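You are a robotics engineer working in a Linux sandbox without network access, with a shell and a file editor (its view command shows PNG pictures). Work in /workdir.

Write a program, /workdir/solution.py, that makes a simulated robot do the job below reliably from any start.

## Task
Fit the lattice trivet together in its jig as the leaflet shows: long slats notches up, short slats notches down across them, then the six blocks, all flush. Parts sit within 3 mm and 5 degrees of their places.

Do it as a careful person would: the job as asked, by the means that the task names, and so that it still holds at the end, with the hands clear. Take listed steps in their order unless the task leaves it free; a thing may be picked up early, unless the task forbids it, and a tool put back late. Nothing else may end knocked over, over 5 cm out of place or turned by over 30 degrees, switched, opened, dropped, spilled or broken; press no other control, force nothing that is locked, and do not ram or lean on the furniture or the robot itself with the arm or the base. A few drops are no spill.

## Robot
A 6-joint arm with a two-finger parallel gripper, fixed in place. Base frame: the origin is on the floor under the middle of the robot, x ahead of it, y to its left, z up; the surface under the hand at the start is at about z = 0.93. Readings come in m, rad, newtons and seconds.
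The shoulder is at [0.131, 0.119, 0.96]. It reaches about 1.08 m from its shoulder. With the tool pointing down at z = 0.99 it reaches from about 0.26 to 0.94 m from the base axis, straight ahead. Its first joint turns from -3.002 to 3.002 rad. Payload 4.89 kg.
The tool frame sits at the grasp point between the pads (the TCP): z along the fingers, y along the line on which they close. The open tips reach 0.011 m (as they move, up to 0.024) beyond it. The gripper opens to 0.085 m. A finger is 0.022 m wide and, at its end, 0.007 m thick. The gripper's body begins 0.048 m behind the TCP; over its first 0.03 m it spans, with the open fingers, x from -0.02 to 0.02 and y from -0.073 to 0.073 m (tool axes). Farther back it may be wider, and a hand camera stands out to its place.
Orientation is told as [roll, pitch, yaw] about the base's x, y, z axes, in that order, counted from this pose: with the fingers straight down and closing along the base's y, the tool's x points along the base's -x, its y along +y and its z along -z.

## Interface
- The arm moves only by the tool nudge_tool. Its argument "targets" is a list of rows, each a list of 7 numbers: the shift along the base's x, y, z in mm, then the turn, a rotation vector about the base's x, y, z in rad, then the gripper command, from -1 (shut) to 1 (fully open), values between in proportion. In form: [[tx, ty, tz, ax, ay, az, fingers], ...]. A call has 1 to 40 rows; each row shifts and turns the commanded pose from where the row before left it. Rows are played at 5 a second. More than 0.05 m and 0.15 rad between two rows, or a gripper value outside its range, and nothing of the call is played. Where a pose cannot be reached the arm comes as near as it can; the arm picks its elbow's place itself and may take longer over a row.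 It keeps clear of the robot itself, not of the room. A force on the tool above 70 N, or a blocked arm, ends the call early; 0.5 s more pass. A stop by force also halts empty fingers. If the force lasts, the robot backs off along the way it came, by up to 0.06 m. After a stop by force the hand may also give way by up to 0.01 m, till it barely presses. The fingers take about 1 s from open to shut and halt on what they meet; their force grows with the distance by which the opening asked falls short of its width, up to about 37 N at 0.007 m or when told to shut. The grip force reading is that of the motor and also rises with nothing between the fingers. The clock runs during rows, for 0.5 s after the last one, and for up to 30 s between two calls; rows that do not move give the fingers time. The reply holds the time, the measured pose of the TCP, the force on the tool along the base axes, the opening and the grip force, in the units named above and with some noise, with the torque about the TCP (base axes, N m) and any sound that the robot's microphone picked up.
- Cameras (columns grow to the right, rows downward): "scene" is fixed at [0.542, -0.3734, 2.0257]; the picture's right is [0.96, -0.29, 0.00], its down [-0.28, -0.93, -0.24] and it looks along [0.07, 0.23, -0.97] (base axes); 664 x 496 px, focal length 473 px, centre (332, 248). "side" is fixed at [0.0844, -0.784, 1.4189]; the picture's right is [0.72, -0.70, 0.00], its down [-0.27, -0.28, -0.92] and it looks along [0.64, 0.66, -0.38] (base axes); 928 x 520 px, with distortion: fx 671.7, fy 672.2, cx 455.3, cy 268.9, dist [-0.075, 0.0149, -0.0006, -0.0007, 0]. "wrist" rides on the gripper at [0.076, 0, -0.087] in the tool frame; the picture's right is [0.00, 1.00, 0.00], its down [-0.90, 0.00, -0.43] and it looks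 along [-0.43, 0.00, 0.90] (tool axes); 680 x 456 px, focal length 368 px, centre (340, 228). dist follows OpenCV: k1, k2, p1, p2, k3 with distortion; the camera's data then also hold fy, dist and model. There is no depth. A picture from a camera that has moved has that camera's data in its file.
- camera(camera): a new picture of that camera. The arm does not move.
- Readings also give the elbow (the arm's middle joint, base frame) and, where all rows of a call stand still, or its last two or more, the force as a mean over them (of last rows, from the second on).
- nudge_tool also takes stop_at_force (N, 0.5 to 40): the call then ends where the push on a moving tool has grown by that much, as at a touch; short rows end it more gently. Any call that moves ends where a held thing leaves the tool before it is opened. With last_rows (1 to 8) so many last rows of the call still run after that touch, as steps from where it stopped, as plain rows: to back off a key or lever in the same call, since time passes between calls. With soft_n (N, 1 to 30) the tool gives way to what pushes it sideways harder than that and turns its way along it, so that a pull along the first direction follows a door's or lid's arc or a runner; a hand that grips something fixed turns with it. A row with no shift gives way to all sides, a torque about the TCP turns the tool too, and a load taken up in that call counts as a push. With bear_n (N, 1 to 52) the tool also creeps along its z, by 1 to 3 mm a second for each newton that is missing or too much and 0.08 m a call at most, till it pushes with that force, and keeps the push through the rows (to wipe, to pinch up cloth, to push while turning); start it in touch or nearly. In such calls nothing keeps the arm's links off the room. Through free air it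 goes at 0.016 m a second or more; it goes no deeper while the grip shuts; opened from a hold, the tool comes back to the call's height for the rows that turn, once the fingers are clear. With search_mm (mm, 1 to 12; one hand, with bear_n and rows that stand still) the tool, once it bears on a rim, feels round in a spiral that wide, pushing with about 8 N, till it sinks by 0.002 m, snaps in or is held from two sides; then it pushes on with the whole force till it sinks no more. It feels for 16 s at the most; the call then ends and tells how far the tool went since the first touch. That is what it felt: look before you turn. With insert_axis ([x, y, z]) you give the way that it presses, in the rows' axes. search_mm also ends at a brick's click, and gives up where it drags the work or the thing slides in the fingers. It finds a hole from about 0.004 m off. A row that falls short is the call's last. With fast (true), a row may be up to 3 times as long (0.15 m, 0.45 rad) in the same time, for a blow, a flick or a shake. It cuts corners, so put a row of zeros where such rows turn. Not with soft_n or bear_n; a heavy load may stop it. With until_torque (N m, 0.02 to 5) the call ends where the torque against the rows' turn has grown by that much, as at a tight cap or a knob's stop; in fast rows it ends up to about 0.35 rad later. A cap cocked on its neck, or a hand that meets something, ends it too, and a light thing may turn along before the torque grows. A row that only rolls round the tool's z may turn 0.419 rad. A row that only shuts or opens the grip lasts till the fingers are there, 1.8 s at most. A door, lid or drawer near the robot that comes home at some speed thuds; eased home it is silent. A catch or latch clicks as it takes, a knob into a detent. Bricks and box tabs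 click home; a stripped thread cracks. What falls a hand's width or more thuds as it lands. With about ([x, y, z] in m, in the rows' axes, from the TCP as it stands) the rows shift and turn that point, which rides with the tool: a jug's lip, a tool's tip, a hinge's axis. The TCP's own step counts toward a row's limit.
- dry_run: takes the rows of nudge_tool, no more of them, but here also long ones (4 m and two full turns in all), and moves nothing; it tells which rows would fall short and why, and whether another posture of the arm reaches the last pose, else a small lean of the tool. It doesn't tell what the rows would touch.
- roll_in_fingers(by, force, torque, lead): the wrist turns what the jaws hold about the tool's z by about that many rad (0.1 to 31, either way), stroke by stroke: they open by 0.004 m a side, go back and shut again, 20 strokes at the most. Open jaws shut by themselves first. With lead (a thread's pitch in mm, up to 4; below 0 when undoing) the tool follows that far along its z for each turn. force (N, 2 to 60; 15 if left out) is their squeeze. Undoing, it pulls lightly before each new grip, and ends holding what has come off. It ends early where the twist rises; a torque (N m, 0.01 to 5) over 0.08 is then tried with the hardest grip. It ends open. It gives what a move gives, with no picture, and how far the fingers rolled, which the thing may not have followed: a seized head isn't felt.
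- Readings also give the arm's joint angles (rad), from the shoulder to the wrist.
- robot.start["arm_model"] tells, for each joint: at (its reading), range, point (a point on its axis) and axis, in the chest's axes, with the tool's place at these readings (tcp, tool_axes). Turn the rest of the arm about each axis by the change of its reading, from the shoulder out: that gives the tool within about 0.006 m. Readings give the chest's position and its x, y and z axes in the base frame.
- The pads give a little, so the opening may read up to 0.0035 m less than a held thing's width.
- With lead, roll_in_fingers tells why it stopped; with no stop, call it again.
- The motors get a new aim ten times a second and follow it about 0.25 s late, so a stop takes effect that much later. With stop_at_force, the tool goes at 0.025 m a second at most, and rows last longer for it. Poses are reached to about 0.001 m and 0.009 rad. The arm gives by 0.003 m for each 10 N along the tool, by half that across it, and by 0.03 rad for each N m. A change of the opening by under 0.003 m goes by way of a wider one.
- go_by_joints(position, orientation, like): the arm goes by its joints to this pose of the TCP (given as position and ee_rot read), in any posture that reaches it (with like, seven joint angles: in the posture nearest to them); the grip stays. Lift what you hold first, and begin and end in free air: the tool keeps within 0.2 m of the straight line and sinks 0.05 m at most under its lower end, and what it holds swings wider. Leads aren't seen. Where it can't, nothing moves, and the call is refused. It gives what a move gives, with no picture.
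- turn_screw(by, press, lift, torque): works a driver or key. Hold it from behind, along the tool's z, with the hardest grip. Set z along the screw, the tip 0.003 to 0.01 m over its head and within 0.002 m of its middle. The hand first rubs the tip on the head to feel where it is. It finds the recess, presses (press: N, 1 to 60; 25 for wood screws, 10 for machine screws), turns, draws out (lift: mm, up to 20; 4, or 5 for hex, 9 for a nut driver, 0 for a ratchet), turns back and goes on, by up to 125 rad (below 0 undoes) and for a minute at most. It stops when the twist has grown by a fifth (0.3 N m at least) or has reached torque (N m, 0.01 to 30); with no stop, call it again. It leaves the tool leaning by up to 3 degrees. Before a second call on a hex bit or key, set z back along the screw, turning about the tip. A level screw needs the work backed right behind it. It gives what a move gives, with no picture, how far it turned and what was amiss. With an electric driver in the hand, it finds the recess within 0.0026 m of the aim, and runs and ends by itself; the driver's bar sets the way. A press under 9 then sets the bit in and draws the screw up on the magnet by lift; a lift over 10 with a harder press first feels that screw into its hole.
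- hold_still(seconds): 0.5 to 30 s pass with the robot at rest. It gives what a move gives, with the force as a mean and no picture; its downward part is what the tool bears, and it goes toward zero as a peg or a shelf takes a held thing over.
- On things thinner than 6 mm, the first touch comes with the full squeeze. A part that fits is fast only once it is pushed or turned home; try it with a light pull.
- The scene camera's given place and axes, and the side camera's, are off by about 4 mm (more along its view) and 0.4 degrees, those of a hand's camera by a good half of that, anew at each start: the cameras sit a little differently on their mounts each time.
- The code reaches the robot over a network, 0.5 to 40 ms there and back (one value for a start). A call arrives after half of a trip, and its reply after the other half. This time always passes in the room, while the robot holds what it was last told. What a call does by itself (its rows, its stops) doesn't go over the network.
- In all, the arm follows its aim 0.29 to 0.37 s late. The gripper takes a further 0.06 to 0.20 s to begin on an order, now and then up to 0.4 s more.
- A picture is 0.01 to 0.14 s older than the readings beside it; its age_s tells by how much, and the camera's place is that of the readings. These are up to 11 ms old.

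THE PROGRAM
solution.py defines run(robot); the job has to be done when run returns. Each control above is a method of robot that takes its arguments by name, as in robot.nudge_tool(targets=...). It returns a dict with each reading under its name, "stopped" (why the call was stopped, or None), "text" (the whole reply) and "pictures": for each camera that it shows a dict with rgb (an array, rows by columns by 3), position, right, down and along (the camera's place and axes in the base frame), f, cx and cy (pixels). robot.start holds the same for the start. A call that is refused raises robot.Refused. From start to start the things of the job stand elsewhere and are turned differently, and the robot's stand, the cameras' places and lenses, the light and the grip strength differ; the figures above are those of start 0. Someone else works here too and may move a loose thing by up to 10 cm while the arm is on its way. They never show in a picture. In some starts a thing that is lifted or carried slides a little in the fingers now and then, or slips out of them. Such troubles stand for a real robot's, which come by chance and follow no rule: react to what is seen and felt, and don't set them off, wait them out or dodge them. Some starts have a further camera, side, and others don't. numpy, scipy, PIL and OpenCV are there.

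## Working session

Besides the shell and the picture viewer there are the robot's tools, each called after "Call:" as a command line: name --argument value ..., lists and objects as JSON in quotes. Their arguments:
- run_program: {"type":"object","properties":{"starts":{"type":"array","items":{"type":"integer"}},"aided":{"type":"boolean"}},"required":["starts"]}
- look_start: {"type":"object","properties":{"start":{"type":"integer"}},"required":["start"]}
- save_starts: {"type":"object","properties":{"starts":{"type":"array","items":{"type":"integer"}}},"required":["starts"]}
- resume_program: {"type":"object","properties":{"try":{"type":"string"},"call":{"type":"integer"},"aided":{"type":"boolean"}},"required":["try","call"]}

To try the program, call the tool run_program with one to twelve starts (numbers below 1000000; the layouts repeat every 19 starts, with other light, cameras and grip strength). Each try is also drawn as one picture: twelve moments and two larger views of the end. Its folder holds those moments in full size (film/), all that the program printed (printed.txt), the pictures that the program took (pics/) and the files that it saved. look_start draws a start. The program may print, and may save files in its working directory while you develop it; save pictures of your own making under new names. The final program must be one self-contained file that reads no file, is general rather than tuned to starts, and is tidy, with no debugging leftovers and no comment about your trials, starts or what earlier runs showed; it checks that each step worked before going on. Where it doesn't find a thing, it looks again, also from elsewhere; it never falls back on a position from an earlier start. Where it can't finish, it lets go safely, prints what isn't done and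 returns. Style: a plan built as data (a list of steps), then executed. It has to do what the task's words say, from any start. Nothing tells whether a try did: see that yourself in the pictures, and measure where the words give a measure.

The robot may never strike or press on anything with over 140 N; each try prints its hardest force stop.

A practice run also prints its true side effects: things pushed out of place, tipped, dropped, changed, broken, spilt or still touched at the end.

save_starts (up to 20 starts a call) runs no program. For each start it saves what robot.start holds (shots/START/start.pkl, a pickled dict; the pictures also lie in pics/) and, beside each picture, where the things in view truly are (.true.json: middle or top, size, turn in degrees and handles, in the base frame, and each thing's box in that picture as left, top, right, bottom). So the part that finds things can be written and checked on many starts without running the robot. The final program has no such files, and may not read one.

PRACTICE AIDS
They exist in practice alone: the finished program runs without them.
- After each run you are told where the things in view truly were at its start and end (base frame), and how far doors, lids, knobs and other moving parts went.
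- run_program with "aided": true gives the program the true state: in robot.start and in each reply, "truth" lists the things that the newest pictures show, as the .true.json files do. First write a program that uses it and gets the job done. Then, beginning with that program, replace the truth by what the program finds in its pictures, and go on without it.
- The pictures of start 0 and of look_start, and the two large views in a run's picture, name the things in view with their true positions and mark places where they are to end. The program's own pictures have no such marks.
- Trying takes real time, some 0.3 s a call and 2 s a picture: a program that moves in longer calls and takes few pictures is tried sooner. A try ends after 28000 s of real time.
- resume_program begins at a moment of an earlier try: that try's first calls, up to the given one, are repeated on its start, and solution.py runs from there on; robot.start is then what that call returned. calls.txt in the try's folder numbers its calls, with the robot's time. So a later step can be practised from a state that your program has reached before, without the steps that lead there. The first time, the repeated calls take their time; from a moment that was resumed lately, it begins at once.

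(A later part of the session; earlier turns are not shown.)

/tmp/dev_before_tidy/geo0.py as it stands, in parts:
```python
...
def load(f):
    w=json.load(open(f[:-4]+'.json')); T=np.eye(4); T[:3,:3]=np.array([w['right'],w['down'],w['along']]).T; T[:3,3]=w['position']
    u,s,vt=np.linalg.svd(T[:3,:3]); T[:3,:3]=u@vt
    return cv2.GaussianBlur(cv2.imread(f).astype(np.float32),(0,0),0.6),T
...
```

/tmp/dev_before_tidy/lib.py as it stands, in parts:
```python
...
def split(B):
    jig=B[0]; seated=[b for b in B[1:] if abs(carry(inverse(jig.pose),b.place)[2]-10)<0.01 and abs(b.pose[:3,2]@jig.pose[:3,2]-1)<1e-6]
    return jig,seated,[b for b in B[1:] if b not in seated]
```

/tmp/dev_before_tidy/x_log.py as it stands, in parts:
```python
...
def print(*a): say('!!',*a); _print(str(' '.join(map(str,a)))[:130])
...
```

Call:
run_program --starts '[1903,2855,3807,4759,5712,6663,7616]'

```text
start 1903: the program ran to its end; ended at 1225 s after 622 calls; force stops 0; side effects: none; picture: runs/018_start1903/film.png
truly, at the start (base frame, m): trivet jig middle [0.574, -0.071, 0.957], turned -8.0 degrees; long walnut slat middle [0.74, 0.095, 0.951], turned 0.0 degrees; long maple slat middle [0.74, 0.14, 0.951], turned 0.0 degrees; long maple slat middle [0.649, 0.249, 0.951], turned -177.0 degrees; long walnut slat middle [0.729, 0.192, 0.951], turned 13.0 degrees; short walnut slat middle [0.573, -0.284, 0.951], turned 13.0 degrees; short maple slat middle [0.545, -0.398, 0.949], turned 10.0 degrees; short maple slat middle [0.75, -0.32, 0.951], turned 0.0 degrees; short maple slat middle [0.827, -0.376, 0.951], turned -172.0 degrees; short walnut slat middle [0.799, -0.163, 0.951], turned -11.0 degrees; padauk inlay block middle [0.588, 0.135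, 0.951], turned -117.0 degrees; padauk inlay block middle [0.517, 0.196, 0.94], turned 112.0 degrees; padauk inlay block middle [0.721, -0.232, 0.951], turned -60.0 degrees; padauk inlay block middle [0.74, -0.47, 0.94], turned -22.0 degrees; walnut inlay block middle [0.527, 0.132, 0.94], turned -85.0 degrees; walnut inlay block middle [0.742, -0.079, 0.951], turned 110.0 degrees
truly, at the end (base frame, m): trivet jig middle [0.574, -0.071, 0.957], turned -8.0 degrees; long walnut slat middle [0.582, -0.012, 0.975], turned -8.0 degrees; long maple slat middle [0.576, -0.051, 0.975], turned -8.0 degrees; long maple slat middle [0.571, -0.091, 0.975], turned 172.0 degrees; long walnut slat middle [0.565, -0.131, 0.975], turned -8.0 degrees; short walnut slat middle [0.495, -0.06, 0.975], turned -98.0 degrees; short maple slat middle [0.573, -0.071, 0.975], turned -98.0 degrees; short maple slat middle [0.613, -0.077, 0.975], turned -98.0 degrees; short maple slat middle [0.534, -0.065, 0.975], turned 82.0 degrees; short walnut slat middle [0.653, -0.082, 0.975], turned -98.0 degrees; padauk inlay block middle [0.627, -0.119, 0.975], turned -98.0 degrees; padauk inlay block middle [0.638, -0.04, 0.975], turned 82.0 degrees; padauk inlay block middle [0.52, -0.023, 0.975], turned -8.0 degrees; padauk inlay block middle [0.509, -0.102, 0.975], turned -8.0 degrees; walnut inlay block middle [0.593, -0.074, 0.975], turned -98.0 degrees; walnut inlay block middle [0.554, -0.068, 0.975], turned 82.0 degrees
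The trivet is complete.

start 2855: the program ran to its end; ended at 1236 s after 663 calls; force stops 0; side effects: none; picture: runs/018_start2855/film.png
truly, at the start (base frame, m): trivet jig middle [0.702, 0.045, 0.957], turned 3.0 degrees; long walnut slat middle [0.79, 0.195, 0.951], turned 0.0 degrees; long maple slat middle [0.79, 0.24, 0.951], turned 0.0 degrees; long maple slat middle [0.709, 0.424, 0.948], turned -28.0 degrees; long walnut slat middle [0.79, 0.285, 0.951], turned 0.0 degrees; short walnut slat middle [0.8, -0.175, 0.951], turned 0.0 degrees; short maple slat middle [0.863, -0.268, 0.951], turned -178.0 degrees; short maple slat middle [0.8, -0.22, 0.951], turned 0.0 degrees; short maple slat middle [0.789, -0.375, 0.94], turned -178.0 degrees; short walnut slat middle [0.645, -0.226, 0.951], turned -66.0 degrees; padauk inlay block middle [0.872, 0.096, 0.951], turned 5.0 degrees; padauk inlay block middle [0.657, 0.206, 0.951], turned 16.0 degrees; padauk inlay block middle [0.574, -0.183, 0.94], turned -159.0 degrees; padauk inlay block middle [0.658, -0.089, 0.951], turned 110.0 degrees; walnut inlay block middle [0.592, 0.206, 0.94], turned -107.0 degrees; walnut inlay block middle [0.898, -0.03, 0.951], turned 135.0 degrees
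truly, at the end (base frame, m): trivet jig middle [0.702, 0.045, 0.957], turned 3.0 degrees; long walnut slat middle [0.706, -0.015, 0.975], turned 3.0 degrees; long maple slat middle [0.703, 0.025, 0.975], turned 3.0 degrees; long maple slat middle [0.701, 0.065, 0.975], turned 3.0 degrees; long walnut slat middle [0.699, 0.105, 0.975], turned 3.0 degrees; short walnut slat middle [0.622, 0.04, 0.975], turned -87.0 degrees; short maple slat middle [0.742, 0.047, 0.975], turned 93.0 degrees; short maple slat middle [0.662, 0.042, 0.975], turned -87.0 degrees; short maple slat middle [0.702, 0.045, 0.975], turned 93.0 degrees; short walnut slat middle [0.782, 0.05, 0.975], turned -87.0 degrees; padauk inlay block middle [0.644, 0.001, 0.975], turned 3.0 degrees; padauk inlay block middle [0.64, 0.081, 0.975], turned 3.0 degrees; padauk inlay block middle [0.765, 0.009, 0.975], turned -87.0 degrees; padauk inlay block middle [0.76, 0.088, 0.975], turned -177.0 degrees; walnut inlay block middle [0.722, 0.046, 0.975], turned -87.0 degrees; walnut inlay block middle [0.682, 0.044, 0.975], turned -177.0 degrees
The trivet is complete.

start 3807: the program ran to its end; ended at 1425 s after 723 calls; force stops 0; side effects: none; picture: runs/018_start3807/film.png
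truly, at the start (base frame, m): trivet jig middle [0.78, 0.03, 0.957], turned -90.0 degrees; long walnut slat middle [0.79, 0.195, 0.951], turned 0.0 degrees; long maple slat middle [0.859, 0.243, 0.951], turned 2.0 degrees; long maple slat middle [0.645, 0.368, 0.951], turned 0.0 degrees; long walnut slat middle [0.79, 0.285, 0.951], turned 0.0 degrees; short walnut slat middle [0.8, -0.175, 0.951], turned 0.0 degrees; short maple slat middle [0.8, -0.13, 0.951], turned 0.0 degrees; short maple slat middle [0.574, -0.047, 0.94], turned -71.0 degrees; short maple slat middle [0.874, -0.313, 0.951], turned -177.0 degrees; short walnut slat middle [0.724, -0.344, 0.951], turned 80.0 degrees; padauk inlay block middle [0.636, 0.275, 0.951], turned -11.0 degrees; padauk inlay block middle [0.651, 0.09, 0.951], turned 88.0 degrees; padauk inlay block middle [0.822, -0.222, 0.951], turned -6.0 degrees; padauk inlay block middle [0.597, -0.259, 0.946], turned 139.0 degrees; walnut inlay block middle [0.579, 0.11, 0.94], turned 72.0 degrees; walnut inlay block middle [0.57, -0.203, 0.94], turned 101.0 degrees
truly, at the end (base frame, m): trivet jig middle [0.78, 0.03, 0.957], turned -90.0 degrees; long walnut slat middle [0.84, 0.03, 0.975], turned -90.0 degrees; long maple slat middle [0.8, 0.03, 0.975], turned -90.0 degrees; long maple slat middle [0.76, 0.03, 0.975], turned -90.0 degrees; long walnut slat middle [0.72, 0.03, 0.975], turned -90.0 degrees; short walnut slat middle [0.78, -0.051, 0.975], turned 0.0 degrees; short maple slat middle [0.78, -0.01, 0.975], turned 0.0 degrees; short maple slat middle [0.78, 0.029, 0.975], turned 0.0 degrees; short maple slat middle [0.78, 0.07, 0.975], turned -180.0 degrees; short walnut slat middle [0.78, 0.11, 0.975], turned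 -180.0 degrees; padauk inlay block middle [0.82, 0.09, 0.975], turned 0.0 degrees; padauk inlay block middle [0.82, -0.031, 0.975], turned 90.0 degrees; padauk inlay block middle [0.739, -0.031, 0.975], turned 0.0 degrees; padauk inlay block middle [0.74, 0.09, 0.975], turned -180.0 degrees; walnut inlay block middle [0.78, 0.009, 0.975], turned 90.0 degrees; walnut inlay block middle [0.78, 0.049, 0.975], turned -180.0 degrees
maple long slat at (0, 20): the arm was stopped on its way: stopped in row 11: the held thing left the tool; the commanded pose is now the measured one
The trivet is complete.

start 4759: the program ran to its end; ended at 1422 s after 716 calls; force stops 0; side effects: none; picture: runs/018_start4759/film.png
truly, at the start (base frame, m): trivet jig middle [0.78, 0.03, 0.957], turned -90.0 degrees; long walnut slat middle [0.568, 0.16, 0.946], turned 114.0 degrees; long maple slat middle [0.79, 0.24, 0.951], turned 0.0 degrees; long maple slat middle [0.658, 0.361, 0.951], turned 3.0 degrees; long walnut slat middle [0.79, 0.285, 0.951], turned 0.0 degrees; short walnut slat middle [0.746, -0.214, 0.951], turned 31.0 degrees; short maple slat middle [0.8, -0.13, 0.951], turned 0.0 degrees; short maple slat middle [0.59, -0.208, 0.948], turned -120.0 degrees; short maple slat middle [0.689, -0.364, 0.946], turned 161.0 degrees; short walnut slat middle [0.869, -0.356, 0.948], turned 36.0 degrees; padauk inlay block middle [0.654, 0.183, 0.951], turned 135.0 degrees; padauk inlay block middle [0.764, 0.18, 0.951], turned -1.0 degrees; padauk inlay block middle [0.553, 0.011, 0.94], turned -117.0 degrees; padauk inlay block middle [0.646, -0.079, 0.951], turned 79.0 degrees; walnut inlay block middle [0.627, 0.006, 0.951], turned -137.0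 degrees; walnut inlay block middle [0.89, -0.236, 0.951], turned 159.0 degrees
truly, at the end (base frame, m): trivet jig middle [0.78, 0.03, 0.957], turned -90.0 degrees; long walnut slat middle [0.72, 0.03, 0.975], turned 90.0 degrees; long maple slat middle [0.8, 0.03, 0.975], turned -90.0 degrees; long maple slat middle [0.76, 0.03, 0.975], turned -90.0 degrees; long walnut slat middle [0.84, 0.03, 0.975], turned -90.0 degrees; short walnut slat middle [0.78, -0.05, 0.975], turned 0.0 degrees; short maple slat middle [0.78, -0.01, 0.975], turned 0.0 degrees; short maple slat middle [0.78, 0.03, 0.975], turned 0.0 degrees; short maple slat middle [0.78, 0.07, 0.975], turned -180.0 degrees; short walnut slat middle [0.78, 0.11, 0.975], turned 0.0 degrees; padauk inlay block middle [0.821, 0.09, 0.975], turned 90.0 degrees; padauk inlay block middle [0.739, 0.089, 0.975], turned -90.0 degrees; padauk inlay block middle [0.74, -0.03, 0.975], turned -90.0 degrees; padauk inlay block middle [0.821, -0.03, 0.975], turned 90.0 degrees; walnut inlay block middle [0.78, 0.05, 0.975], turned -90.0 degrees; walnut inlay block middle [0.78, 0.009, 0.975], turned 180.0 degrees
maple long slat at (0, -20): the part is no longer where it was seen
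The trivet is complete.

start 5712: the program ran to its end; ended at 1650 s after 854 calls; force stops 0; side effects: none; picture: runs/018_start5712/film.png
truly, at the start (base frame, m): trivet jig middle [0.78, 0.03, 0.957], turned -90.0 degrees; long walnut slat middle [0.79, 0.195, 0.951], turned 0.0 degrees; long maple slat middle [0.638, 0.045, 0.951], turned 80.0 degrees; long maple slat middle [0.581, 0.374, 0.949], turned 12.0 degrees; long walnut slat middle [0.841, 0.301, 0.951], turned 50.0 degrees; short walnut slat middle [0.758, -0.167, 0.951], turned -178.0 degrees; short maple slat middle [0.557, -0.193, 0.946], turned 140.0 degrees; short maple slat middle [0.73, -0.381, 0.946], turned -148.0 degrees; short maple slat middle [0.8, -0.31, 0.951], turned 0.0 degrees; short walnut slat middle [0.8, -0.265, 0.951], turned 0.0 degrees; padauk inlay block middle [0.591, 0.221, 0.945], turned 154.0 degrees; padauk inlay block middle [0.566, 0.118, 0.94], turned 25.0 degrees; padauk inlay block middle [0.666, -0.278, 0.951], turned -96.0 degrees; padauk inlay block middle [0.779, -0.21, 0.951], turned -76.0 degrees; walnut inlay block middle [0.547, 0.275, 0.94], turned -63.0 degrees; walnut inlay block middle [0.724, -0.118, 0.951], turned -161.0 degrees
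truly, at the end (base frame, m): trivet jig middle [0.78, 0.03, 0.957], turned -90.0 degrees; long walnut slat middle [0.84, 0.03, 0.975], turned -90.0 degrees; long maple slat middle [0.76, 0.03, 0.975], turned -90.0 degrees; long maple slat middle [0.8, 0.031, 0.975], turned -90.0 degrees; long walnut slat middle [0.72, 0.03, 0.975], turned -90.0 degrees; short walnut slat middle [0.78, -0.05, 0.975], turned 180.0 degrees; short maple slat middle [0.78, -0.009, 0.975], turned -180.0 degrees; short maple slat middle [0.78, 0.07, 0.975], turned -180.0 degrees; short maple slat middle [0.78, 0.03, 0.975], turned 0.0 degrees; short walnut slat middle [0.78, 0.111, 0.975], turned 0.0 degrees; padauk inlay block middle [0.74, 0.09, 0.975], turned 90.0 degrees; padauk inlay block middle [0.82, -0.03, 0.975], turned 0.0 degrees; padauk inlay block middle [0.74, -0.029, 0.975], turned -90.0 degrees; padauk inlay block middle [0.82, 0.09, 0.975], turned -90.0 degrees; walnut inlay block middle [0.779, 0.011, 0.975], turned -90.0 degrees; walnut inlay block middle [0.78, 0.05, 0.975], turned -89.0 degrees
padauk block at (60, 40): the arm was stopped on its way: stopped in row 11: the held thing left the tool; the commanded pose is now the measured one
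padauk block at (60, 40): the arm was stopped on its way: stopped in row 7: the held thing left the tool; the commanded pose is now the measured one
The trivet is complete.

start 6663: the program ran to its end; ended at 1415 s after 722 calls; force stops 0; side effects: none; picture: runs/018_start6663/film.png
truly, at the start (base frame, m): trivet jig middle [0.754, 0.029, 0.957], turned -17.0 degrees; long walnut slat middle [0.74, 0.195, 0.951], turned 0.0 degrees; long maple slat middle [0.74, 0.24, 0.951], turned 0.0 degrees; long maple slat middle [0.786, 0.386, 0.951], turned -25.0 degrees; long walnut slat middle [0.771, 0.285, 0.951], turned -1.0 degrees; short walnut slat middle [0.543, 0.06, 0.947], turned 104.0 degrees; short maple slat middle [0.75, -0.13, 0.951], turned 0.0 degrees; short maple slat middle [0.802, -0.38, 0.94], turned 165.0 degrees; short maple slat middle [0.75, -0.31, 0.951], turned 0.0 degrees; short walnut slat middle [0.75, -0.265, 0.951], turned 0.0 degrees; padauk inlay block middle [0.61, 0.263, 0.951], turned -178.0 degrees; padauk inlay block middle [0.541, 0.185, 0.94], turned 91.0 degrees; padauk inlay block middle [0.744, -0.197, 0.951], turned 77.0 degrees; padauk inlay block middle [0.547, -0.22, 0.946], turned 41.0 degrees; walnut inlay block middle [0.563, 0.25, 0.951], turned 127.0 degrees; walnut inlay block middle [0.521, -0.099, 0.94], turned 17.0 degrees
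truly, at the end (base frame, m): trivet jig middle [0.754, 0.029, 0.957], turned -17.0 degrees; long walnut slat middle [0.772, 0.086, 0.975], turned -17.0 degrees; long maple slat middle [0.76, 0.048, 0.975], turned -17.0 degrees; long maple slat middle [0.749, 0.01, 0.975], turned -17.0 degrees; long walnut slat middle [0.737, -0.028, 0.975], turned -17.0 degrees; short walnut slat middle [0.678, 0.053, 0.975], turned -107.0 degrees; short maple slat middle [0.792, 0.017, 0.975], turned 73.0 degrees; short maple slat middle [0.716, 0.041, 0.975], turned -107.0 degrees; short maple slat middle [0.754, 0.029, 0.975], turned 73.0 degrees; short walnut slat middle [0.831, 0.005, 0.975], turned 73.0 degrees; padauk inlay block middle [0.799, -0.027, 0.975], turned 163.0 degrees; padauk inlay block middle [0.824, 0.05, 0.975], turned 73.0 degrees; padauk inlay block middle [0.709, 0.084, 0.975], turned 73.0 degrees; padauk inlay block middle [0.685, 0.009, 0.975], turned 73.0 degrees; walnut inlay block middle [0.774, 0.023, 0.975], turned 73.0 degrees; walnut inlay block middle [0.735, 0.035, 0.975], turned 73.0 degrees
The trivet is complete.

start 7616: the program ran to its end; ended at 1277 s after 659 calls; force stops 0; side effects: none; picture: runs/018_start7616/film.png
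truly, at the start (base frame, m): trivet jig middle [0.83, -0.02, 0.957], turned -90.0 degrees; long walnut slat middle [0.913, 0.132, 0.951], turned 176.0 degrees; long maple slat middle [0.84, 0.19, 0.951], turned 0.0 degrees; long maple slat middle [0.799, 0.358, 0.949], turned -25.0 degrees; long walnut slat middle [0.723, 0.244, 0.951], turned 3.0 degrees; short walnut slat middle [0.618, -0.167, 0.947], turned 27.0 degrees; short maple slat middle [0.623, -0.048, 0.947], turned 134.0 degrees; short maple slat middle [0.85, -0.27, 0.951], turned 0.0 degrees; short maple slat middle [0.85, -0.36, 0.951], turned 0.0 degrees; short walnut slat middle [0.85, -0.315, 0.951], turned 0.0 degrees; padauk inlay block middle [0.626, 0.062, 0.94], turned 108.0 degrees; padauk inlay block middle [0.639, 0.116, 0.943], turned -79.0 degrees; padauk inlay block middle [0.853, -0.416, 0.94], turned 84.0 degrees; padauk inlay block middle [0.645, -0.307, 0.94], turned -4.0 degrees; walnut inlay block middle [0.894, 0.241, 0.951], turned -87.0 degrees; walnut inlay block middle [0.882, -0.208, 0.951], turned 38.0 degrees
truly, at the end (base frame, m): trivet jig middle [0.83, -0.02, 0.957], turned -90.0 degrees; long walnut slat middle [0.89, -0.02, 0.975], turned 90.0 degrees; long maple slat middle [0.85, -0.02, 0.975], turned -90.0 degrees; long maple slat middle [0.81, -0.02, 0.975], turned -90.0 degrees; long walnut slat middle [0.77, -0.02, 0.975], turned -90.0 degrees; short walnut slat middle [0.83, 0.06, 0.975], turned 0.0 degrees; short maple slat middle [0.83, 0.02, 0.975], turned 180.0 degrees; short maple slat middle [0.83, -0.06, 0.975], turned 0.0 degrees; short maple slat middle [0.83, -0.02, 0.975], turned 0.0 degrees; short walnut slat middle [0.83, -0.1, 0.975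], turned 0.0 degrees; padauk inlay block middle [0.87, -0.08, 0.975], turned 90.0 degrees; padauk inlay block middle [0.789, 0.04, 0.975], turned -90.0 degrees; padauk inlay block middle [0.79, -0.081, 0.975], turned 180.0 degrees; padauk inlay block middle [0.87, 0.04, 0.975], turned 0.0 degrees; walnut inlay block middle [0.83, -0.04, 0.975], turned -90.0 degrees; walnut inlay block middle [0.83, 0.0, 0.975], turned 90.0 degrees
The trivet is complete.
```

```bash
cd /workdir; md5sum solution.py; ls runs/018_start1903; python3 -c "print([n%19 for n in (8554,9508,10460,11415,12367,13301)],[n%19 for n in (14250,15202,16156,17111,18064,19018)])"
```

```text
740aaf27deb49fa600e3f0affb1f3ffe  solution.py
calls.txt
film
film.png
pics
printed.txt
solution.py
[4, 8, 10, 15, 17, 1] [0, 2, 6, 11, 14, 18]
```

Call:
run_program --starts '[8554,9508,10460,11415,12367,13301]'

```text
start 8554: the program ran to its end; ended at 1320 s after 690 calls; force stops 0; side effects: none; picture: runs/019_start8554/film.png
truly, at the start (base frame, m): trivet jig middle [0.73, -0.07, 0.957], turned -90.0 degrees; long walnut slat middle [0.74, 0.095, 0.951], turned 0.0 degrees; long maple slat middle [0.74, 0.14, 0.951], turned 0.0 degrees; long maple slat middle [0.744, 0.297, 0.951], turned -124.0 degrees; long walnut slat middle [0.74, 0.185, 0.951], turned 0.0 degrees; short walnut slat middle [0.75, -0.275, 0.951], turned 0.0 degrees; short maple slat middle [0.516, -0.282, 0.94], turned 80.0 degrees; short maple slat middle [0.69, -0.475, 0.94], turned 177.0 degrees; short maple slat middle [0.795, -0.415, 0.951], turned -178.0 degrees; short walnut slat middle [0.75, -0.365, 0.951], turned 0.0 degrees; padauk inlay block middle [0.506, 0.045, 0.94], turned 112.0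 degrees; padauk inlay block middle [0.549, 0.186, 0.947], turned 125.0 degrees; padauk inlay block middle [0.636, -0.429, 0.951], turned 147.0 degrees; padauk inlay block middle [0.6, -0.306, 0.951], turned 155.0 degrees; walnut inlay block middle [0.517, -0.108, 0.94], turned 57.0 degrees; walnut inlay block middle [0.532, -0.158, 0.94], turned -34.0 degrees
truly, at the end (base frame, m): trivet jig middle [0.73, -0.07, 0.957], turned -90.0 degrees; long walnut slat middle [0.79, -0.07, 0.975], turned -90.0 degrees; long maple slat middle [0.75, -0.07, 0.975], turned -90.0 degrees; long maple slat middle [0.71, -0.07, 0.975], turned 90.0 degrees; long walnut slat middle [0.67, -0.07, 0.975], turned -90.0 degrees; short walnut slat middle [0.73, -0.15, 0.975], turned 0.0 degrees; short maple slat middle [0.73, -0.07, 0.975], turned 180.0 degrees; short maple slat middle [0.73, -0.03, 0.975], turned -180.0 degrees; short maple slat middle [0.73, -0.11, 0.975], turned 180.0 degrees; short walnut slat middle [0.73, 0.01, 0.975], turned 0.0 degrees; padauk inlay block middle [0.77, -0.01, 0.975], turned 91.0 degrees; padauk inlay block middle [0.689, -0.01, 0.975], turned 90.0 degrees; padauk inlay block middle [0.769, -0.13, 0.975], turned -180.0 degrees; padauk inlay block middle [0.689, -0.13, 0.975], turned 180.0 degrees; walnut inlay block middle [0.73, -0.05, 0.975], turned 90.0 degrees; walnut inlay block middle [0.73, -0.09, 0.975], turned -1.0 degrees
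The trivet is complete.

start 9508: the program ran to its end; ended at 1265 s after 648 calls; force stops 0; side effects: none; picture: runs/019_start9508/film.png
truly, at the start (base frame, m): trivet jig middle [0.73, -0.02, 0.957], turned -90.0 degrees; long walnut slat middle [0.519, 0.186, 0.947], turned -145.0 degrees; long maple slat middle [0.74, 0.19, 0.951], turned 0.0 degrees; long maple slat middle [0.717, 0.327, 0.951], turned -11.0 degrees; long walnut slat middle [0.74, 0.235, 0.951], turned 0.0 degrees; short walnut slat middle [0.75, -0.225, 0.951], turned 0.0 degrees; short maple slat middle [0.738, -0.178, 0.951], turned 172.0 degrees; short maple slat middle [0.504, -0.231, 0.946], turned -156.0 degrees; short maple slat middle [0.75, -0.36, 0.951], turned 0.0 degrees; short walnut slat middle [0.759, -0.442, 0.946], turned -134.0 degrees; padauk inlay block middle [0.551, 0.07, 0.947], turned 45.0 degrees; padauk inlay block middle [0.541, -0.008, 0.945], turned 150.0 degrees; padauk inlay block middle [0.584, -0.369, 0.951], turned -144.0 degrees; padauk inlay block middle [0.788, -0.327, 0.951], turned 177.0 degrees; walnut inlay block middle [0.502, 0.068, 0.94], turned 90.0 degrees; walnut inlay block middle [0.612, -0.276, 0.951], turned -169.0 degrees
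truly, at the end (base frame, m): trivet jig middle [0.73, -0.02, 0.957], turned -90.0 degrees; long walnut slat middle [0.67, -0.02, 0.975], turned 90.0 degrees; long maple slat middle [0.75, -0.021, 0.975], turned -90.0 degrees; long maple slat middle [0.71, -0.021, 0.975], turned -90.0 degrees; long walnut slat middle [0.79, -0.021, 0.975], turned -90.0 degrees; short walnut slat middle [0.73, -0.101, 0.975], turned 0.0 degrees; short maple slat middle [0.73, -0.061, 0.975], turned -180.0 degrees; short maple slat middle [0.73, -0.021, 0.975], turned 180.0 degrees; short maple slat middle [0.73, 0.02, 0.975], turned 0.0 degrees; short walnut slat middle [0.73, 0.06, 0.975], turned -180.0 degrees; padauk inlay block middle [0.69, 0.039, 0.975], turned 0.0 degrees; padauk inlay block middle [0.77, 0.039, 0.975], turned 180.0 degrees; padauk inlay block middle [0.769, -0.08, 0.975], turned -90.0 degrees; padauk inlay block middle [0.69, -0.081, 0.975], turned 179.0 degrees; walnut inlay block middle [0.73, -0.041, 0.975], turned 90.0 degrees; walnut inlay block middle [0.729, 0.0, 0.975], turned -90.0 degrees
The trivet is complete.

start 10460: the program ran to its end; ended at 2019 s after 1030 calls; force stops 0; side effects: none; picture: runs/019_start10460/film.png
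truly, at the start (base frame, m): trivet jig middle [0.83, 0.08, 0.957], turned -90.0 degrees; long walnut slat middle [0.84, 0.245, 0.951], turned 0.0 degrees; long maple slat middle [0.793, 0.28, 0.951], turned 174.0 degrees; long maple slat middle [0.843, 0.469, 0.948], turned 154.0 degrees; long walnut slat middle [0.892, 0.324, 0.951], turned 175.0 degrees; short walnut slat middle [0.929, -0.226, 0.951], turned 162.0 degrees; short maple slat middle [0.608, 0.057, 0.94], turned -71.0 degrees; short maple slat middle [0.909, -0.136, 0.951], turned -14.0 degrees; short maple slat middle [0.899, -0.341, 0.94], turned 155.0 degrees; short walnut slat middle [0.759, -0.259, 0.951], turned 12.0 degrees; padauk inlay block middle [0.648, 0.341, 0.945], turned 81.0 degrees; padauk inlay block middle [0.614, 0.291, 0.94], turned -132.0 degrees; padauk inlay block middle [0.635, 0.243, 0.943], turned -25.0 degrees; padauk inlay block middle [0.699, -0.006, 0.951], turned 145.0 degrees; walnut inlay block middle [0.686, 0.105, 0.951], turned 175.0 degrees; walnut inlay block middle [0.602, -0.132, 0.94], turned 149.0 degrees
truly, at the end (base frame, m): trivet jig middle [0.83, 0.08, 0.957], turned -90.0 degrees; long walnut slat middle [0.77, 0.08, 0.975], turned -90.0 degrees; long maple slat middle [0.85, 0.08, 0.975], turned 90.0 degrees; long maple slat middle [0.81, 0.08, 0.975], turned 90.0 degrees; long walnut slat middle [0.89, 0.08, 0.975], turned 90.0 degrees; short walnut slat middle [0.83, 0.0, 0.975], turned -180.0 degrees; short maple slat middle [0.83, 0.119, 0.975], turned 0.0 degrees; short maple slat middle [0.83, 0.08, 0.975], turned 0.0 degrees; short maple slat middle [0.83, 0.039, 0.975], turned 180.0 degrees; short walnut slat middle [0.83, 0.16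, 0.975], turned 0.0 degrees; padauk inlay block middle [0.869, 0.139, 0.975], turned 90.0 degrees; padauk inlay block middle [0.79, 0.019, 0.975], turned 180.0 degrees; padauk inlay block middle [0.79, 0.14, 0.975], turned 0.0 degrees; padauk inlay block middle [0.869, 0.02, 0.975], turned 180.0 degrees; walnut inlay block middle [0.829, 0.06, 0.975], turned 180.0 degrees; walnut inlay block middle [0.83, 0.1, 0.975], turned 180.0 degrees
maple short slat at (-40, 0): the arm was stopped on its way: stopped in row 9: the held thing left the tool; the commanded pose is now the measured one
maple short slat at (40, 0): the part did not come up with the fingers
maple short slat at (0, 0): the arm was stopped on its way: stopped in row 8: the held thing left the tool; the commanded pose is now the measured one
padauk block at (60, 40): the arm was stopped on its way: stopped in row 12: the held thing left the tool; the commanded pose is now the measured one
The trivet is complete.

start 11415: the program ran to its end; ended at 1606 s after 797 calls; force stops 0; side effects: none; picture: runs/019_start11415/film.png
truly, at the start (base frame, m): trivet jig middle [0.83, -0.02, 0.957], turned -90.0 degrees; long walnut slat middle [0.84, 0.145, 0.951], turned 0.0 degrees; long maple slat middle [0.84, 0.19, 0.951], turned 0.0 degrees; long maple slat middle [0.799, 0.372, 0.94], turned -4.0 degrees; long walnut slat middle [0.733, 0.24, 0.951], turned -177.0 degrees; short walnut slat middle [0.801, -0.415, 0.946], turned 159.0 degrees; short maple slat middle [0.782, -0.169, 0.951], turned 9.0 degrees; short maple slat middle [0.604, -0.245, 0.94], turned 104.0 degrees; short maple slat middle [0.85, -0.36, 0.951], turned 0.0 degrees; short walnut slat middle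 [0.769, -0.303, 0.951], turned 16.0 degrees; padauk inlay block middle [0.672, 0.085, 0.951], turned -87.0 degrees; padauk inlay block middle [0.636, 0.191, 0.94], turned 95.0 degrees; padauk inlay block middle [0.623, 0.042, 0.94], turned -12.0 degrees; padauk inlay block middle [0.635, -0.105, 0.943], turned 69.0 degrees; walnut inlay block middle [0.604, 0.141, 0.94], turned 43.0 degrees; walnut inlay block middle [0.906, -0.285, 0.951], turned -118.0 degrees
truly, at the end (base frame, m): trivet jig middle [0.83, -0.02, 0.957], turned -90.0 degrees; long walnut slat middle [0.89, -0.021, 0.975], turned -90.0 degrees; long maple slat middle [0.85, -0.021, 0.975], turned -90.0 degrees; long maple slat middle [0.81, -0.02, 0.975], turned -90.0 degrees; long walnut slat middle [0.77, -0.02, 0.975], turned 90.0 degrees; short walnut slat middle [0.83, -0.101, 0.975], turned -180.0 degrees; short maple slat middle [0.83, -0.06, 0.975], turned 0.0 degrees; short maple slat middle [0.83, -0.02, 0.975], turned 180.0 degrees; short maple slat middle [0.83, 0.02, 0.975], turned 0.0 degrees; short walnut slat middle [0.83, 0.06, 0.975], turned 0.0 degrees; padauk inlay block middle [0.871, 0.039, 0.975], turned -90.0 degrees; padauk inlay block middle [0.871, -0.08, 0.975], turned 90.0 degrees; padauk inlay block middle [0.79, -0.081, 0.975], turned 0.0 degrees; padauk inlay block middle [0.79, 0.04, 0.975], turned 180.0 degrees; walnut inlay block middle [0.83, -0.041, 0.975], turned 0.0 degrees; walnut inlay block middle [0.83, -0.001, 0.975], turned 0.0 degrees
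walnut long slat at (0, -60): the arm was stopped on its way: stopped in row 8: the held thing left the tool; the commanded pose is now the measured one
walnut block at (-20, 0): the arm was stopped on its way: stopped in row 13: the held thing left the tool; the commanded pose is now the measured one
The trivet is complete.

start 12367: the program ran to its end; ended at 1796 s after 888 calls; force stops 0; side effects: none; picture: runs/019_start12367/film.png
truly, at the start (base frame, m): trivet jig middle [0.73, 0.03, 0.957], turned -90.0 degrees; long walnut slat middle [0.6, 0.056, 0.951], turned 84.0 degrees; long maple slat middle [0.78, 0.229, 0.951], turned 3.0 degrees; long maple slat middle [0.677, 0.409, 0.94], turned 0.0 degrees; long walnut slat middle [0.74, 0.285, 0.951], turned 0.0 degrees; short walnut slat middle [0.75, -0.175, 0.951], turned 0.0 degrees; short maple slat middle [0.832, -0.271, 0.951], turned -178.0 degrees; short maple slat middle [0.57, -0.16, 0.951], turned 81.0 degrees; short maple slat middle [0.75, -0.31, 0.951], turned 0.0 degrees; short walnut slat middle [0.584, -0.344, 0.95], turned -32.0 degrees; padauk inlay block middle [0.72, 0.178, 0.951], turned 108.0 degrees; padauk inlay block middle [0.566, 0.188, 0.951], turned -45.0 degrees; padauk inlay block middle [0.514, -0.227, 0.94], turned 61.0 degrees; padauk inlay block middle [0.718, -0.258, 0.951], turned -40.0 degrees; walnut inlay block middle [0.53, -0.007, 0.94], turned -143.0 degrees; walnut inlay block middle [0.714, -0.393, 0.94], turned -25.0 degrees
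truly, at the end (base frame, m): trivet jig middle [0.73, 0.03, 0.957], turned -90.0 degrees; long walnut slat middle [0.67, 0.029, 0.975], turned 90.0 degrees; long maple slat middle [0.75, 0.029, 0.975], turned -90.0 degrees; long maple slat middle [0.71, 0.029, 0.975], turned -90.0 degrees; long walnut slat middle [0.79, 0.03, 0.975], turned -90.0 degrees; short walnut slat middle [0.73, -0.051, 0.975], turned 0.0 degrees; short maple slat middle [0.73, -0.01, 0.975], turned -180.0 degrees; short maple slat middle [0.73, 0.03, 0.975], turned 0.0 degrees; short maple slat middle [0.73, 0.07, 0.975], turned 0.0 degrees; short walnut slat middle [0.73, 0.11, 0.975], turned 0.0 degrees; padauk inlay block middle [0.69, 0.09, 0.975], turned 180.0 degrees; padauk inlay block middle [0.77, 0.09, 0.975], turned -89.0 degrees; padauk inlay block middle [0.69, -0.031, 0.975], turned 90.0 degrees; padauk inlay block middle [0.77, -0.031, 0.975], turned 0.0 degrees; walnut inlay block middle [0.73, 0.05, 0.975], turned 180.0 degrees; walnut inlay block middle [0.73, 0.01, 0.975], turned 0.0 degrees
maple long slat at (0, -20): the arm was stopped on its way: stopped in row 1: the held thing left the tool; the commanded pose is now the measured one
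maple long slat at (0, 20): the part is no longer where it was seen
maple long slat at (0, 20): the fingers met something on their way to the part
maple short slat at (0, 0): the part was not found
The trivet is complete.

start 13301: the program ran to its end; ended at 1329 s after 697 calls; force stops 0; side effects: none; picture: runs/019_start13301/film.png
truly, at the start (base frame, m): trivet jig middle [0.809, -0.014, 0.957], turned 9.0 degrees; long walnut slat middle [0.76, 0.143, 0.951], turned -10.0 degrees; long maple slat middle [0.79, 0.19, 0.951], turned 0.0 degrees; long maple slat middle [0.85, 0.326, 0.951], turned -143.0 degrees; long walnut slat middle [0.79, 0.235, 0.951], turned 0.0 degrees; short walnut slat middle [0.803, -0.187, 0.951], turned 160.0 degrees; short maple slat middle [0.574, -0.197, 0.94], turned 83.0 degrees; short maple slat middle [0.76, -0.247, 0.951], turned -3.0 degrees; short maple slat middle [0.838, -0.355, 0.951], turned 178.0 degrees; short walnut slat middle [0.843, -0.439, 0.94], turned 19.0 degrees; padauk inlay block middle [0.589, 0.108, 0.943], turned 176.0 degrees; padauk inlay block middle [0.599, 0.152, 0.947], turned 132.0 degrees; padauk inlay block middle [0.707, -0.354, 0.951], turned -69.0 degrees; padauk inlay block middle [0.641, -0.385, 0.951], turned 175.0 degrees; walnut inlay block middle [0.635, -0.068, 0.951], turned -34.0 degrees; walnut inlay block middle [0.593, -0.009, 0.945], turned -119.0 degrees
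truly, at the end (base frame, m): trivet jig middle [0.809, -0.014, 0.957], turned 9.0 degrees; long walnut slat middle [0.818, -0.074, 0.975], turned 9.0 degrees; long maple slat middle [0.811, -0.034, 0.975], turned 9.0 degrees; long maple slat middle [0.805, 0.006, 0.975], turned -171.0 degrees; long walnut slat middle [0.799, 0.045, 0.975], turned 9.0 degrees; short walnut slat middle [0.729, -0.027, 0.975], turned 99.0 degrees; short maple slat middle [0.808, -0.014, 0.975], turned 99.0 degrees; short maple slat middle [0.769, -0.02, 0.975], turned -81.0 degrees; short maple slat middle [0.848, -0.008, 0.975], turned 99.0 degrees; short walnut slat middle [0.888, -0.002, 0.975], turned -81.0 degrees; padauk inlay block middle [0.862, 0.035, 0.975], turned 9.0 degrees; padauk inlay block middle [0.874, -0.044, 0.975], turned 99.0 degrees; padauk inlay block middle [0.755, -0.063, 0.975], turned 9.0 degrees; padauk inlay block middle [0.743, 0.016, 0.975], turned -170.0 degrees; walnut inlay block middle [0.789, -0.017, 0.975], turned 9.0 degrees; walnut inlay block middle [0.827, -0.011, 0.975], turned -82.0 degrees
The trivet is complete.
```

```bash
cd /workdir; head -5 runs/019_start12367/calls.txt | cut -c1-250; for s in 10460 12367; do echo "--- $s"; grep -n "left the tool" runs/019_start$s/calls.txt | cut -c1-200; done; ls runs/019_start12367/pics | head -5; ls runs/019_start12367/pics | wc -l;  awk '{print $3,$4}' runs/019_start12367/calls.txt | sort | uniq -c | sort -rn | head
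```

```text
1 1.3 s nudge_tool
2 4.6 s nudge_tool
3 4.6 s camera
4 7.3 s nudge_tool
5 7.3 s camera
--- 10460
--- 12367
000_scene.json
000_scene.png
000_side.json
000_side.png
000_wrist.json
384
    699 s nudge_tool
    189 s camera
```

View /workdir/runs/019_start12367/film.png

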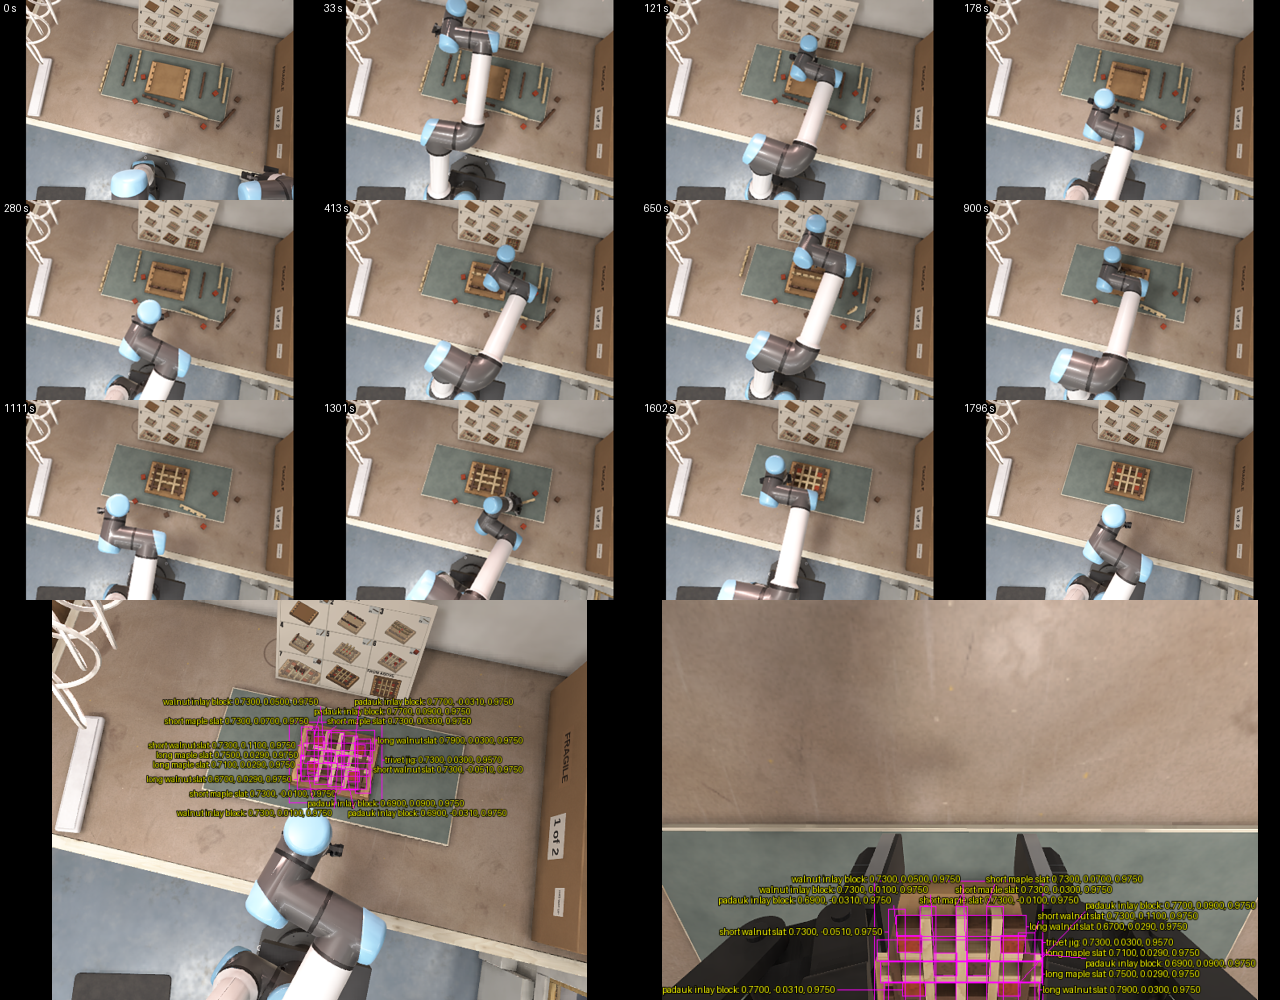

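```bash
cd /workdir && cat runs/019_start12367/pics/0*_wrist.json | head -c 600; echo; python3 - <<'E'
import glob,json,numpy as np
d='runs/019_start12367'
T=[l.split() for l in open(d+'/calls.txt')]; T=[t for t in T if t[3]=='camera']
fs=sorted(glob.glob(d+'/pics/*_wrist.json'),key=lambda f:int(f.split('/')[-1].split('_')[0]))[1:]
for i,(t,f) in enumerate(zip(T,fs)):
    if 26<=i<=112:
        j=json.load(open(f)); print(i,t[0],t[1],(1000*np.array(j['position'])).round().astype(int),end=' | ')
E
```

```text
{"position": [0.2499, -0.4138, 1.3107], "right": [0.0016, 1.0, -0.0008], "down": [0.903, -0.0012, 0.4295], "along": [0.4295, -0.0014, -0.903], "f": 368.2, "cx": 340.0, "cy": 228.0, "age_s": 0.114}{"position": [0.4214, -0.2267, 1.2419], "right": [-0.0013, 0.9281, -0.3721], "down": [0.9028, 0.161, 0.3986], "along": [0.43, -0.3356, -0.8381], "f": 368.2, "cx": 340.0, "cy": 228.0, "age_s": 0.118}{"position": [0.4218, -0.0633, 1.2627], "right": [-0.0016, 0.9902, -0.1393], "down": [0.9049, 0.0607, 0.4212], "along": [0.4255, -0.1254, -0.8962], "f": 368.2, "cx": 340.0, "cy": 228.0, "age_s": 0.116}{"pos
26 100 214.8 [ 623   67 1203] | 27 102 218.7 [ 624   -9 1204] | 28 117 249.7 [ 690  135 1162] | 29 119 251.8 [ 683  226 1114] | 30 130 275.1 [ 387 -280 1252] | 31 132 277.8 [ 386 -118 1267] | 32 134 280.5 [ 385   42 1262] | 33 136 282.9 [ 389  192 1242] | 34 138 285.6 [ 555  192 1243] | 35 140 288.1 [ 558   44 1265] | 36 142 290.8 [ 556 -118 1266] | 37 144 293.5 [ 555 -277 1252] | 38 146 296.0 [ 717 -277 1252] | 39 148 298.7 [ 718 -118 1268] | 40 150 301.4 [ 716   44 1263] | 41 152 303.9 [ 715  193 1241] | 42 154 308.4 [ 734  -38 1228] | 43 156 312.1 [ 655  -92 1197] | 44 158 315.4 [ 703   21 1235] | 45 160 317.9 [ 563   22 1181] | 46 162 321.2 [ 643  136 1200] | 47 164 324.9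 [ 715   97 1228] | 48 166 351.8 [ 698   59 1204] | 49 168 355.7 [ 713  -17 1203] | 50 171 360.6 [ 688  134 1162] | 51 173 362.6 [ 683  224 1113] | 52 182 382.2 [ 750  124 1155] | 53 191 400.8 [ 699   58 1204] | 54 193 404.7 [ 713  -18 1204] | 55 213 442.9 [ 496  -38 1178] | 56 215 445.0 [ 586  -51 1129] | 57 223 465.0 [ 470 -204 1175] | 58 233 486.2 [ 671 -165 1252] | 59 235 489.4 [ 661 -250 1202] | 60 238 497.4 [ 388 -232 1234] | 61 240 500.1 [ 389  -68 1260] | 62 242 502.7 [ 388   92 1268] | 63 244 505.2 [ 389  239 1257] | 64 246 507.9 [ 557  242 1259] | 65 248 510.4 [ 557   92 1267] | 66 250 513.1 [ 560  -67 1259] | 67 252 515.8 [ 556 -233 1234] | 68 254 518.3 [ 718 -233 1233] | 69 256 521.0 [ 717  -70 1261] | 70 258 523.6 [ 718   92 1268] | 71 260 526.1 [ 717  240 1258] | 72 262 531.4 [ 715  -37 1229] | 73 264 535.5 [ 643  -74 1200] | 74 266 539.2 [ 702   41 1235] | 75 268 542.1 [ 566   40 1182] | 76 270 545.8 [ 656  151 1196] | 77 272 549.9 [ 736   97 1227] | 78 275 585.6 [ 602  319 1158] | 79 277 587.7 [ 602  409 1109] | 80 286 608.8 [ 413 -228 1241] | 81 288 611.5 [ 412  -64 1262] | 82 290 614.2 [ 414   95 1263] | 83 292 616.7 [ 412  244 1249] | 84 294 619.4 [ 582  245 1248] | 85 296 621.9 [ 582   95 1264] | 86 298 624.5 [ 581  -63 1261] | 87 300 627.2 [ 580 -226 1241] | 88 302 629.7 [ 743 -226 1240] | 89 304 632.4 [ 743  -63 1259] | 90 306 635.1 [ 741   94 1263] | 91 308 637.6 [ 741  246 1247] | 92 310 642.6 [ 724  -39 1226] | 93 312 646.3 [ 646  -85 1196] | 94 314 649.6 [ 699   31 1234] | 95 316 652.1 [ 560   29 1179] | 96 318 655.3 [ 645  144 1196] | 97 320 659.0 [ 722   98 1228] | 98 323 694.8 [ 670  346 1152] | 99 325 696.9 [ 670  435 1100] | 100 333 714.7 [ 707  126 1151] | 101 345 737.3 [ 660   66 1204] | 102 347 741.2 [ 663   -9 1204] | 103 364 775.9 [ 673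  -84 1166] | 104 366 778.0 [ 672 -174 1117] | 105 373 792.5 [ 651  -49 1156] | 106 388 819.4 [ 681  -85 1204] | 107 390 823.3 [ 687   -8 1204] | 108 410 860.4 [ 565 -268 1188] | 109 412 862.7 [ 518 -342 1121] | 110 419 879.6 [ 653  111 1154] | 111 435 908.1 [ 678  142 1205] | 112 437 912.0 [ 689   66 1204] | 
```

```bash
cd /workdir && python3 - <<'E'
import glob,cv2,numpy as np
d='runs/019_start12367'
fs=sorted(glob.glob(d+'/pics/*_wrist.png'),key=lambda f:int(f.split('/')[-1].split('_')[0]))[1:]
ims=[]
for i in (30,33,34,55,56,57,58,59,78,79,98,99):
    im=cv2.resize(cv2.imread(fs[i]),None,fx=0.75,fy=0.75,interpolation=cv2.INTER_AREA); cv2.putText(im,str(i),(5,25),0,0.8,(0,255,255),2); ims.append(im)
cv2.imwrite('view/a.png',np.vstack([np.hstack(ims[k:k+3]) for k in range(0,12,3)]))
E
```

```text
(no output)
```

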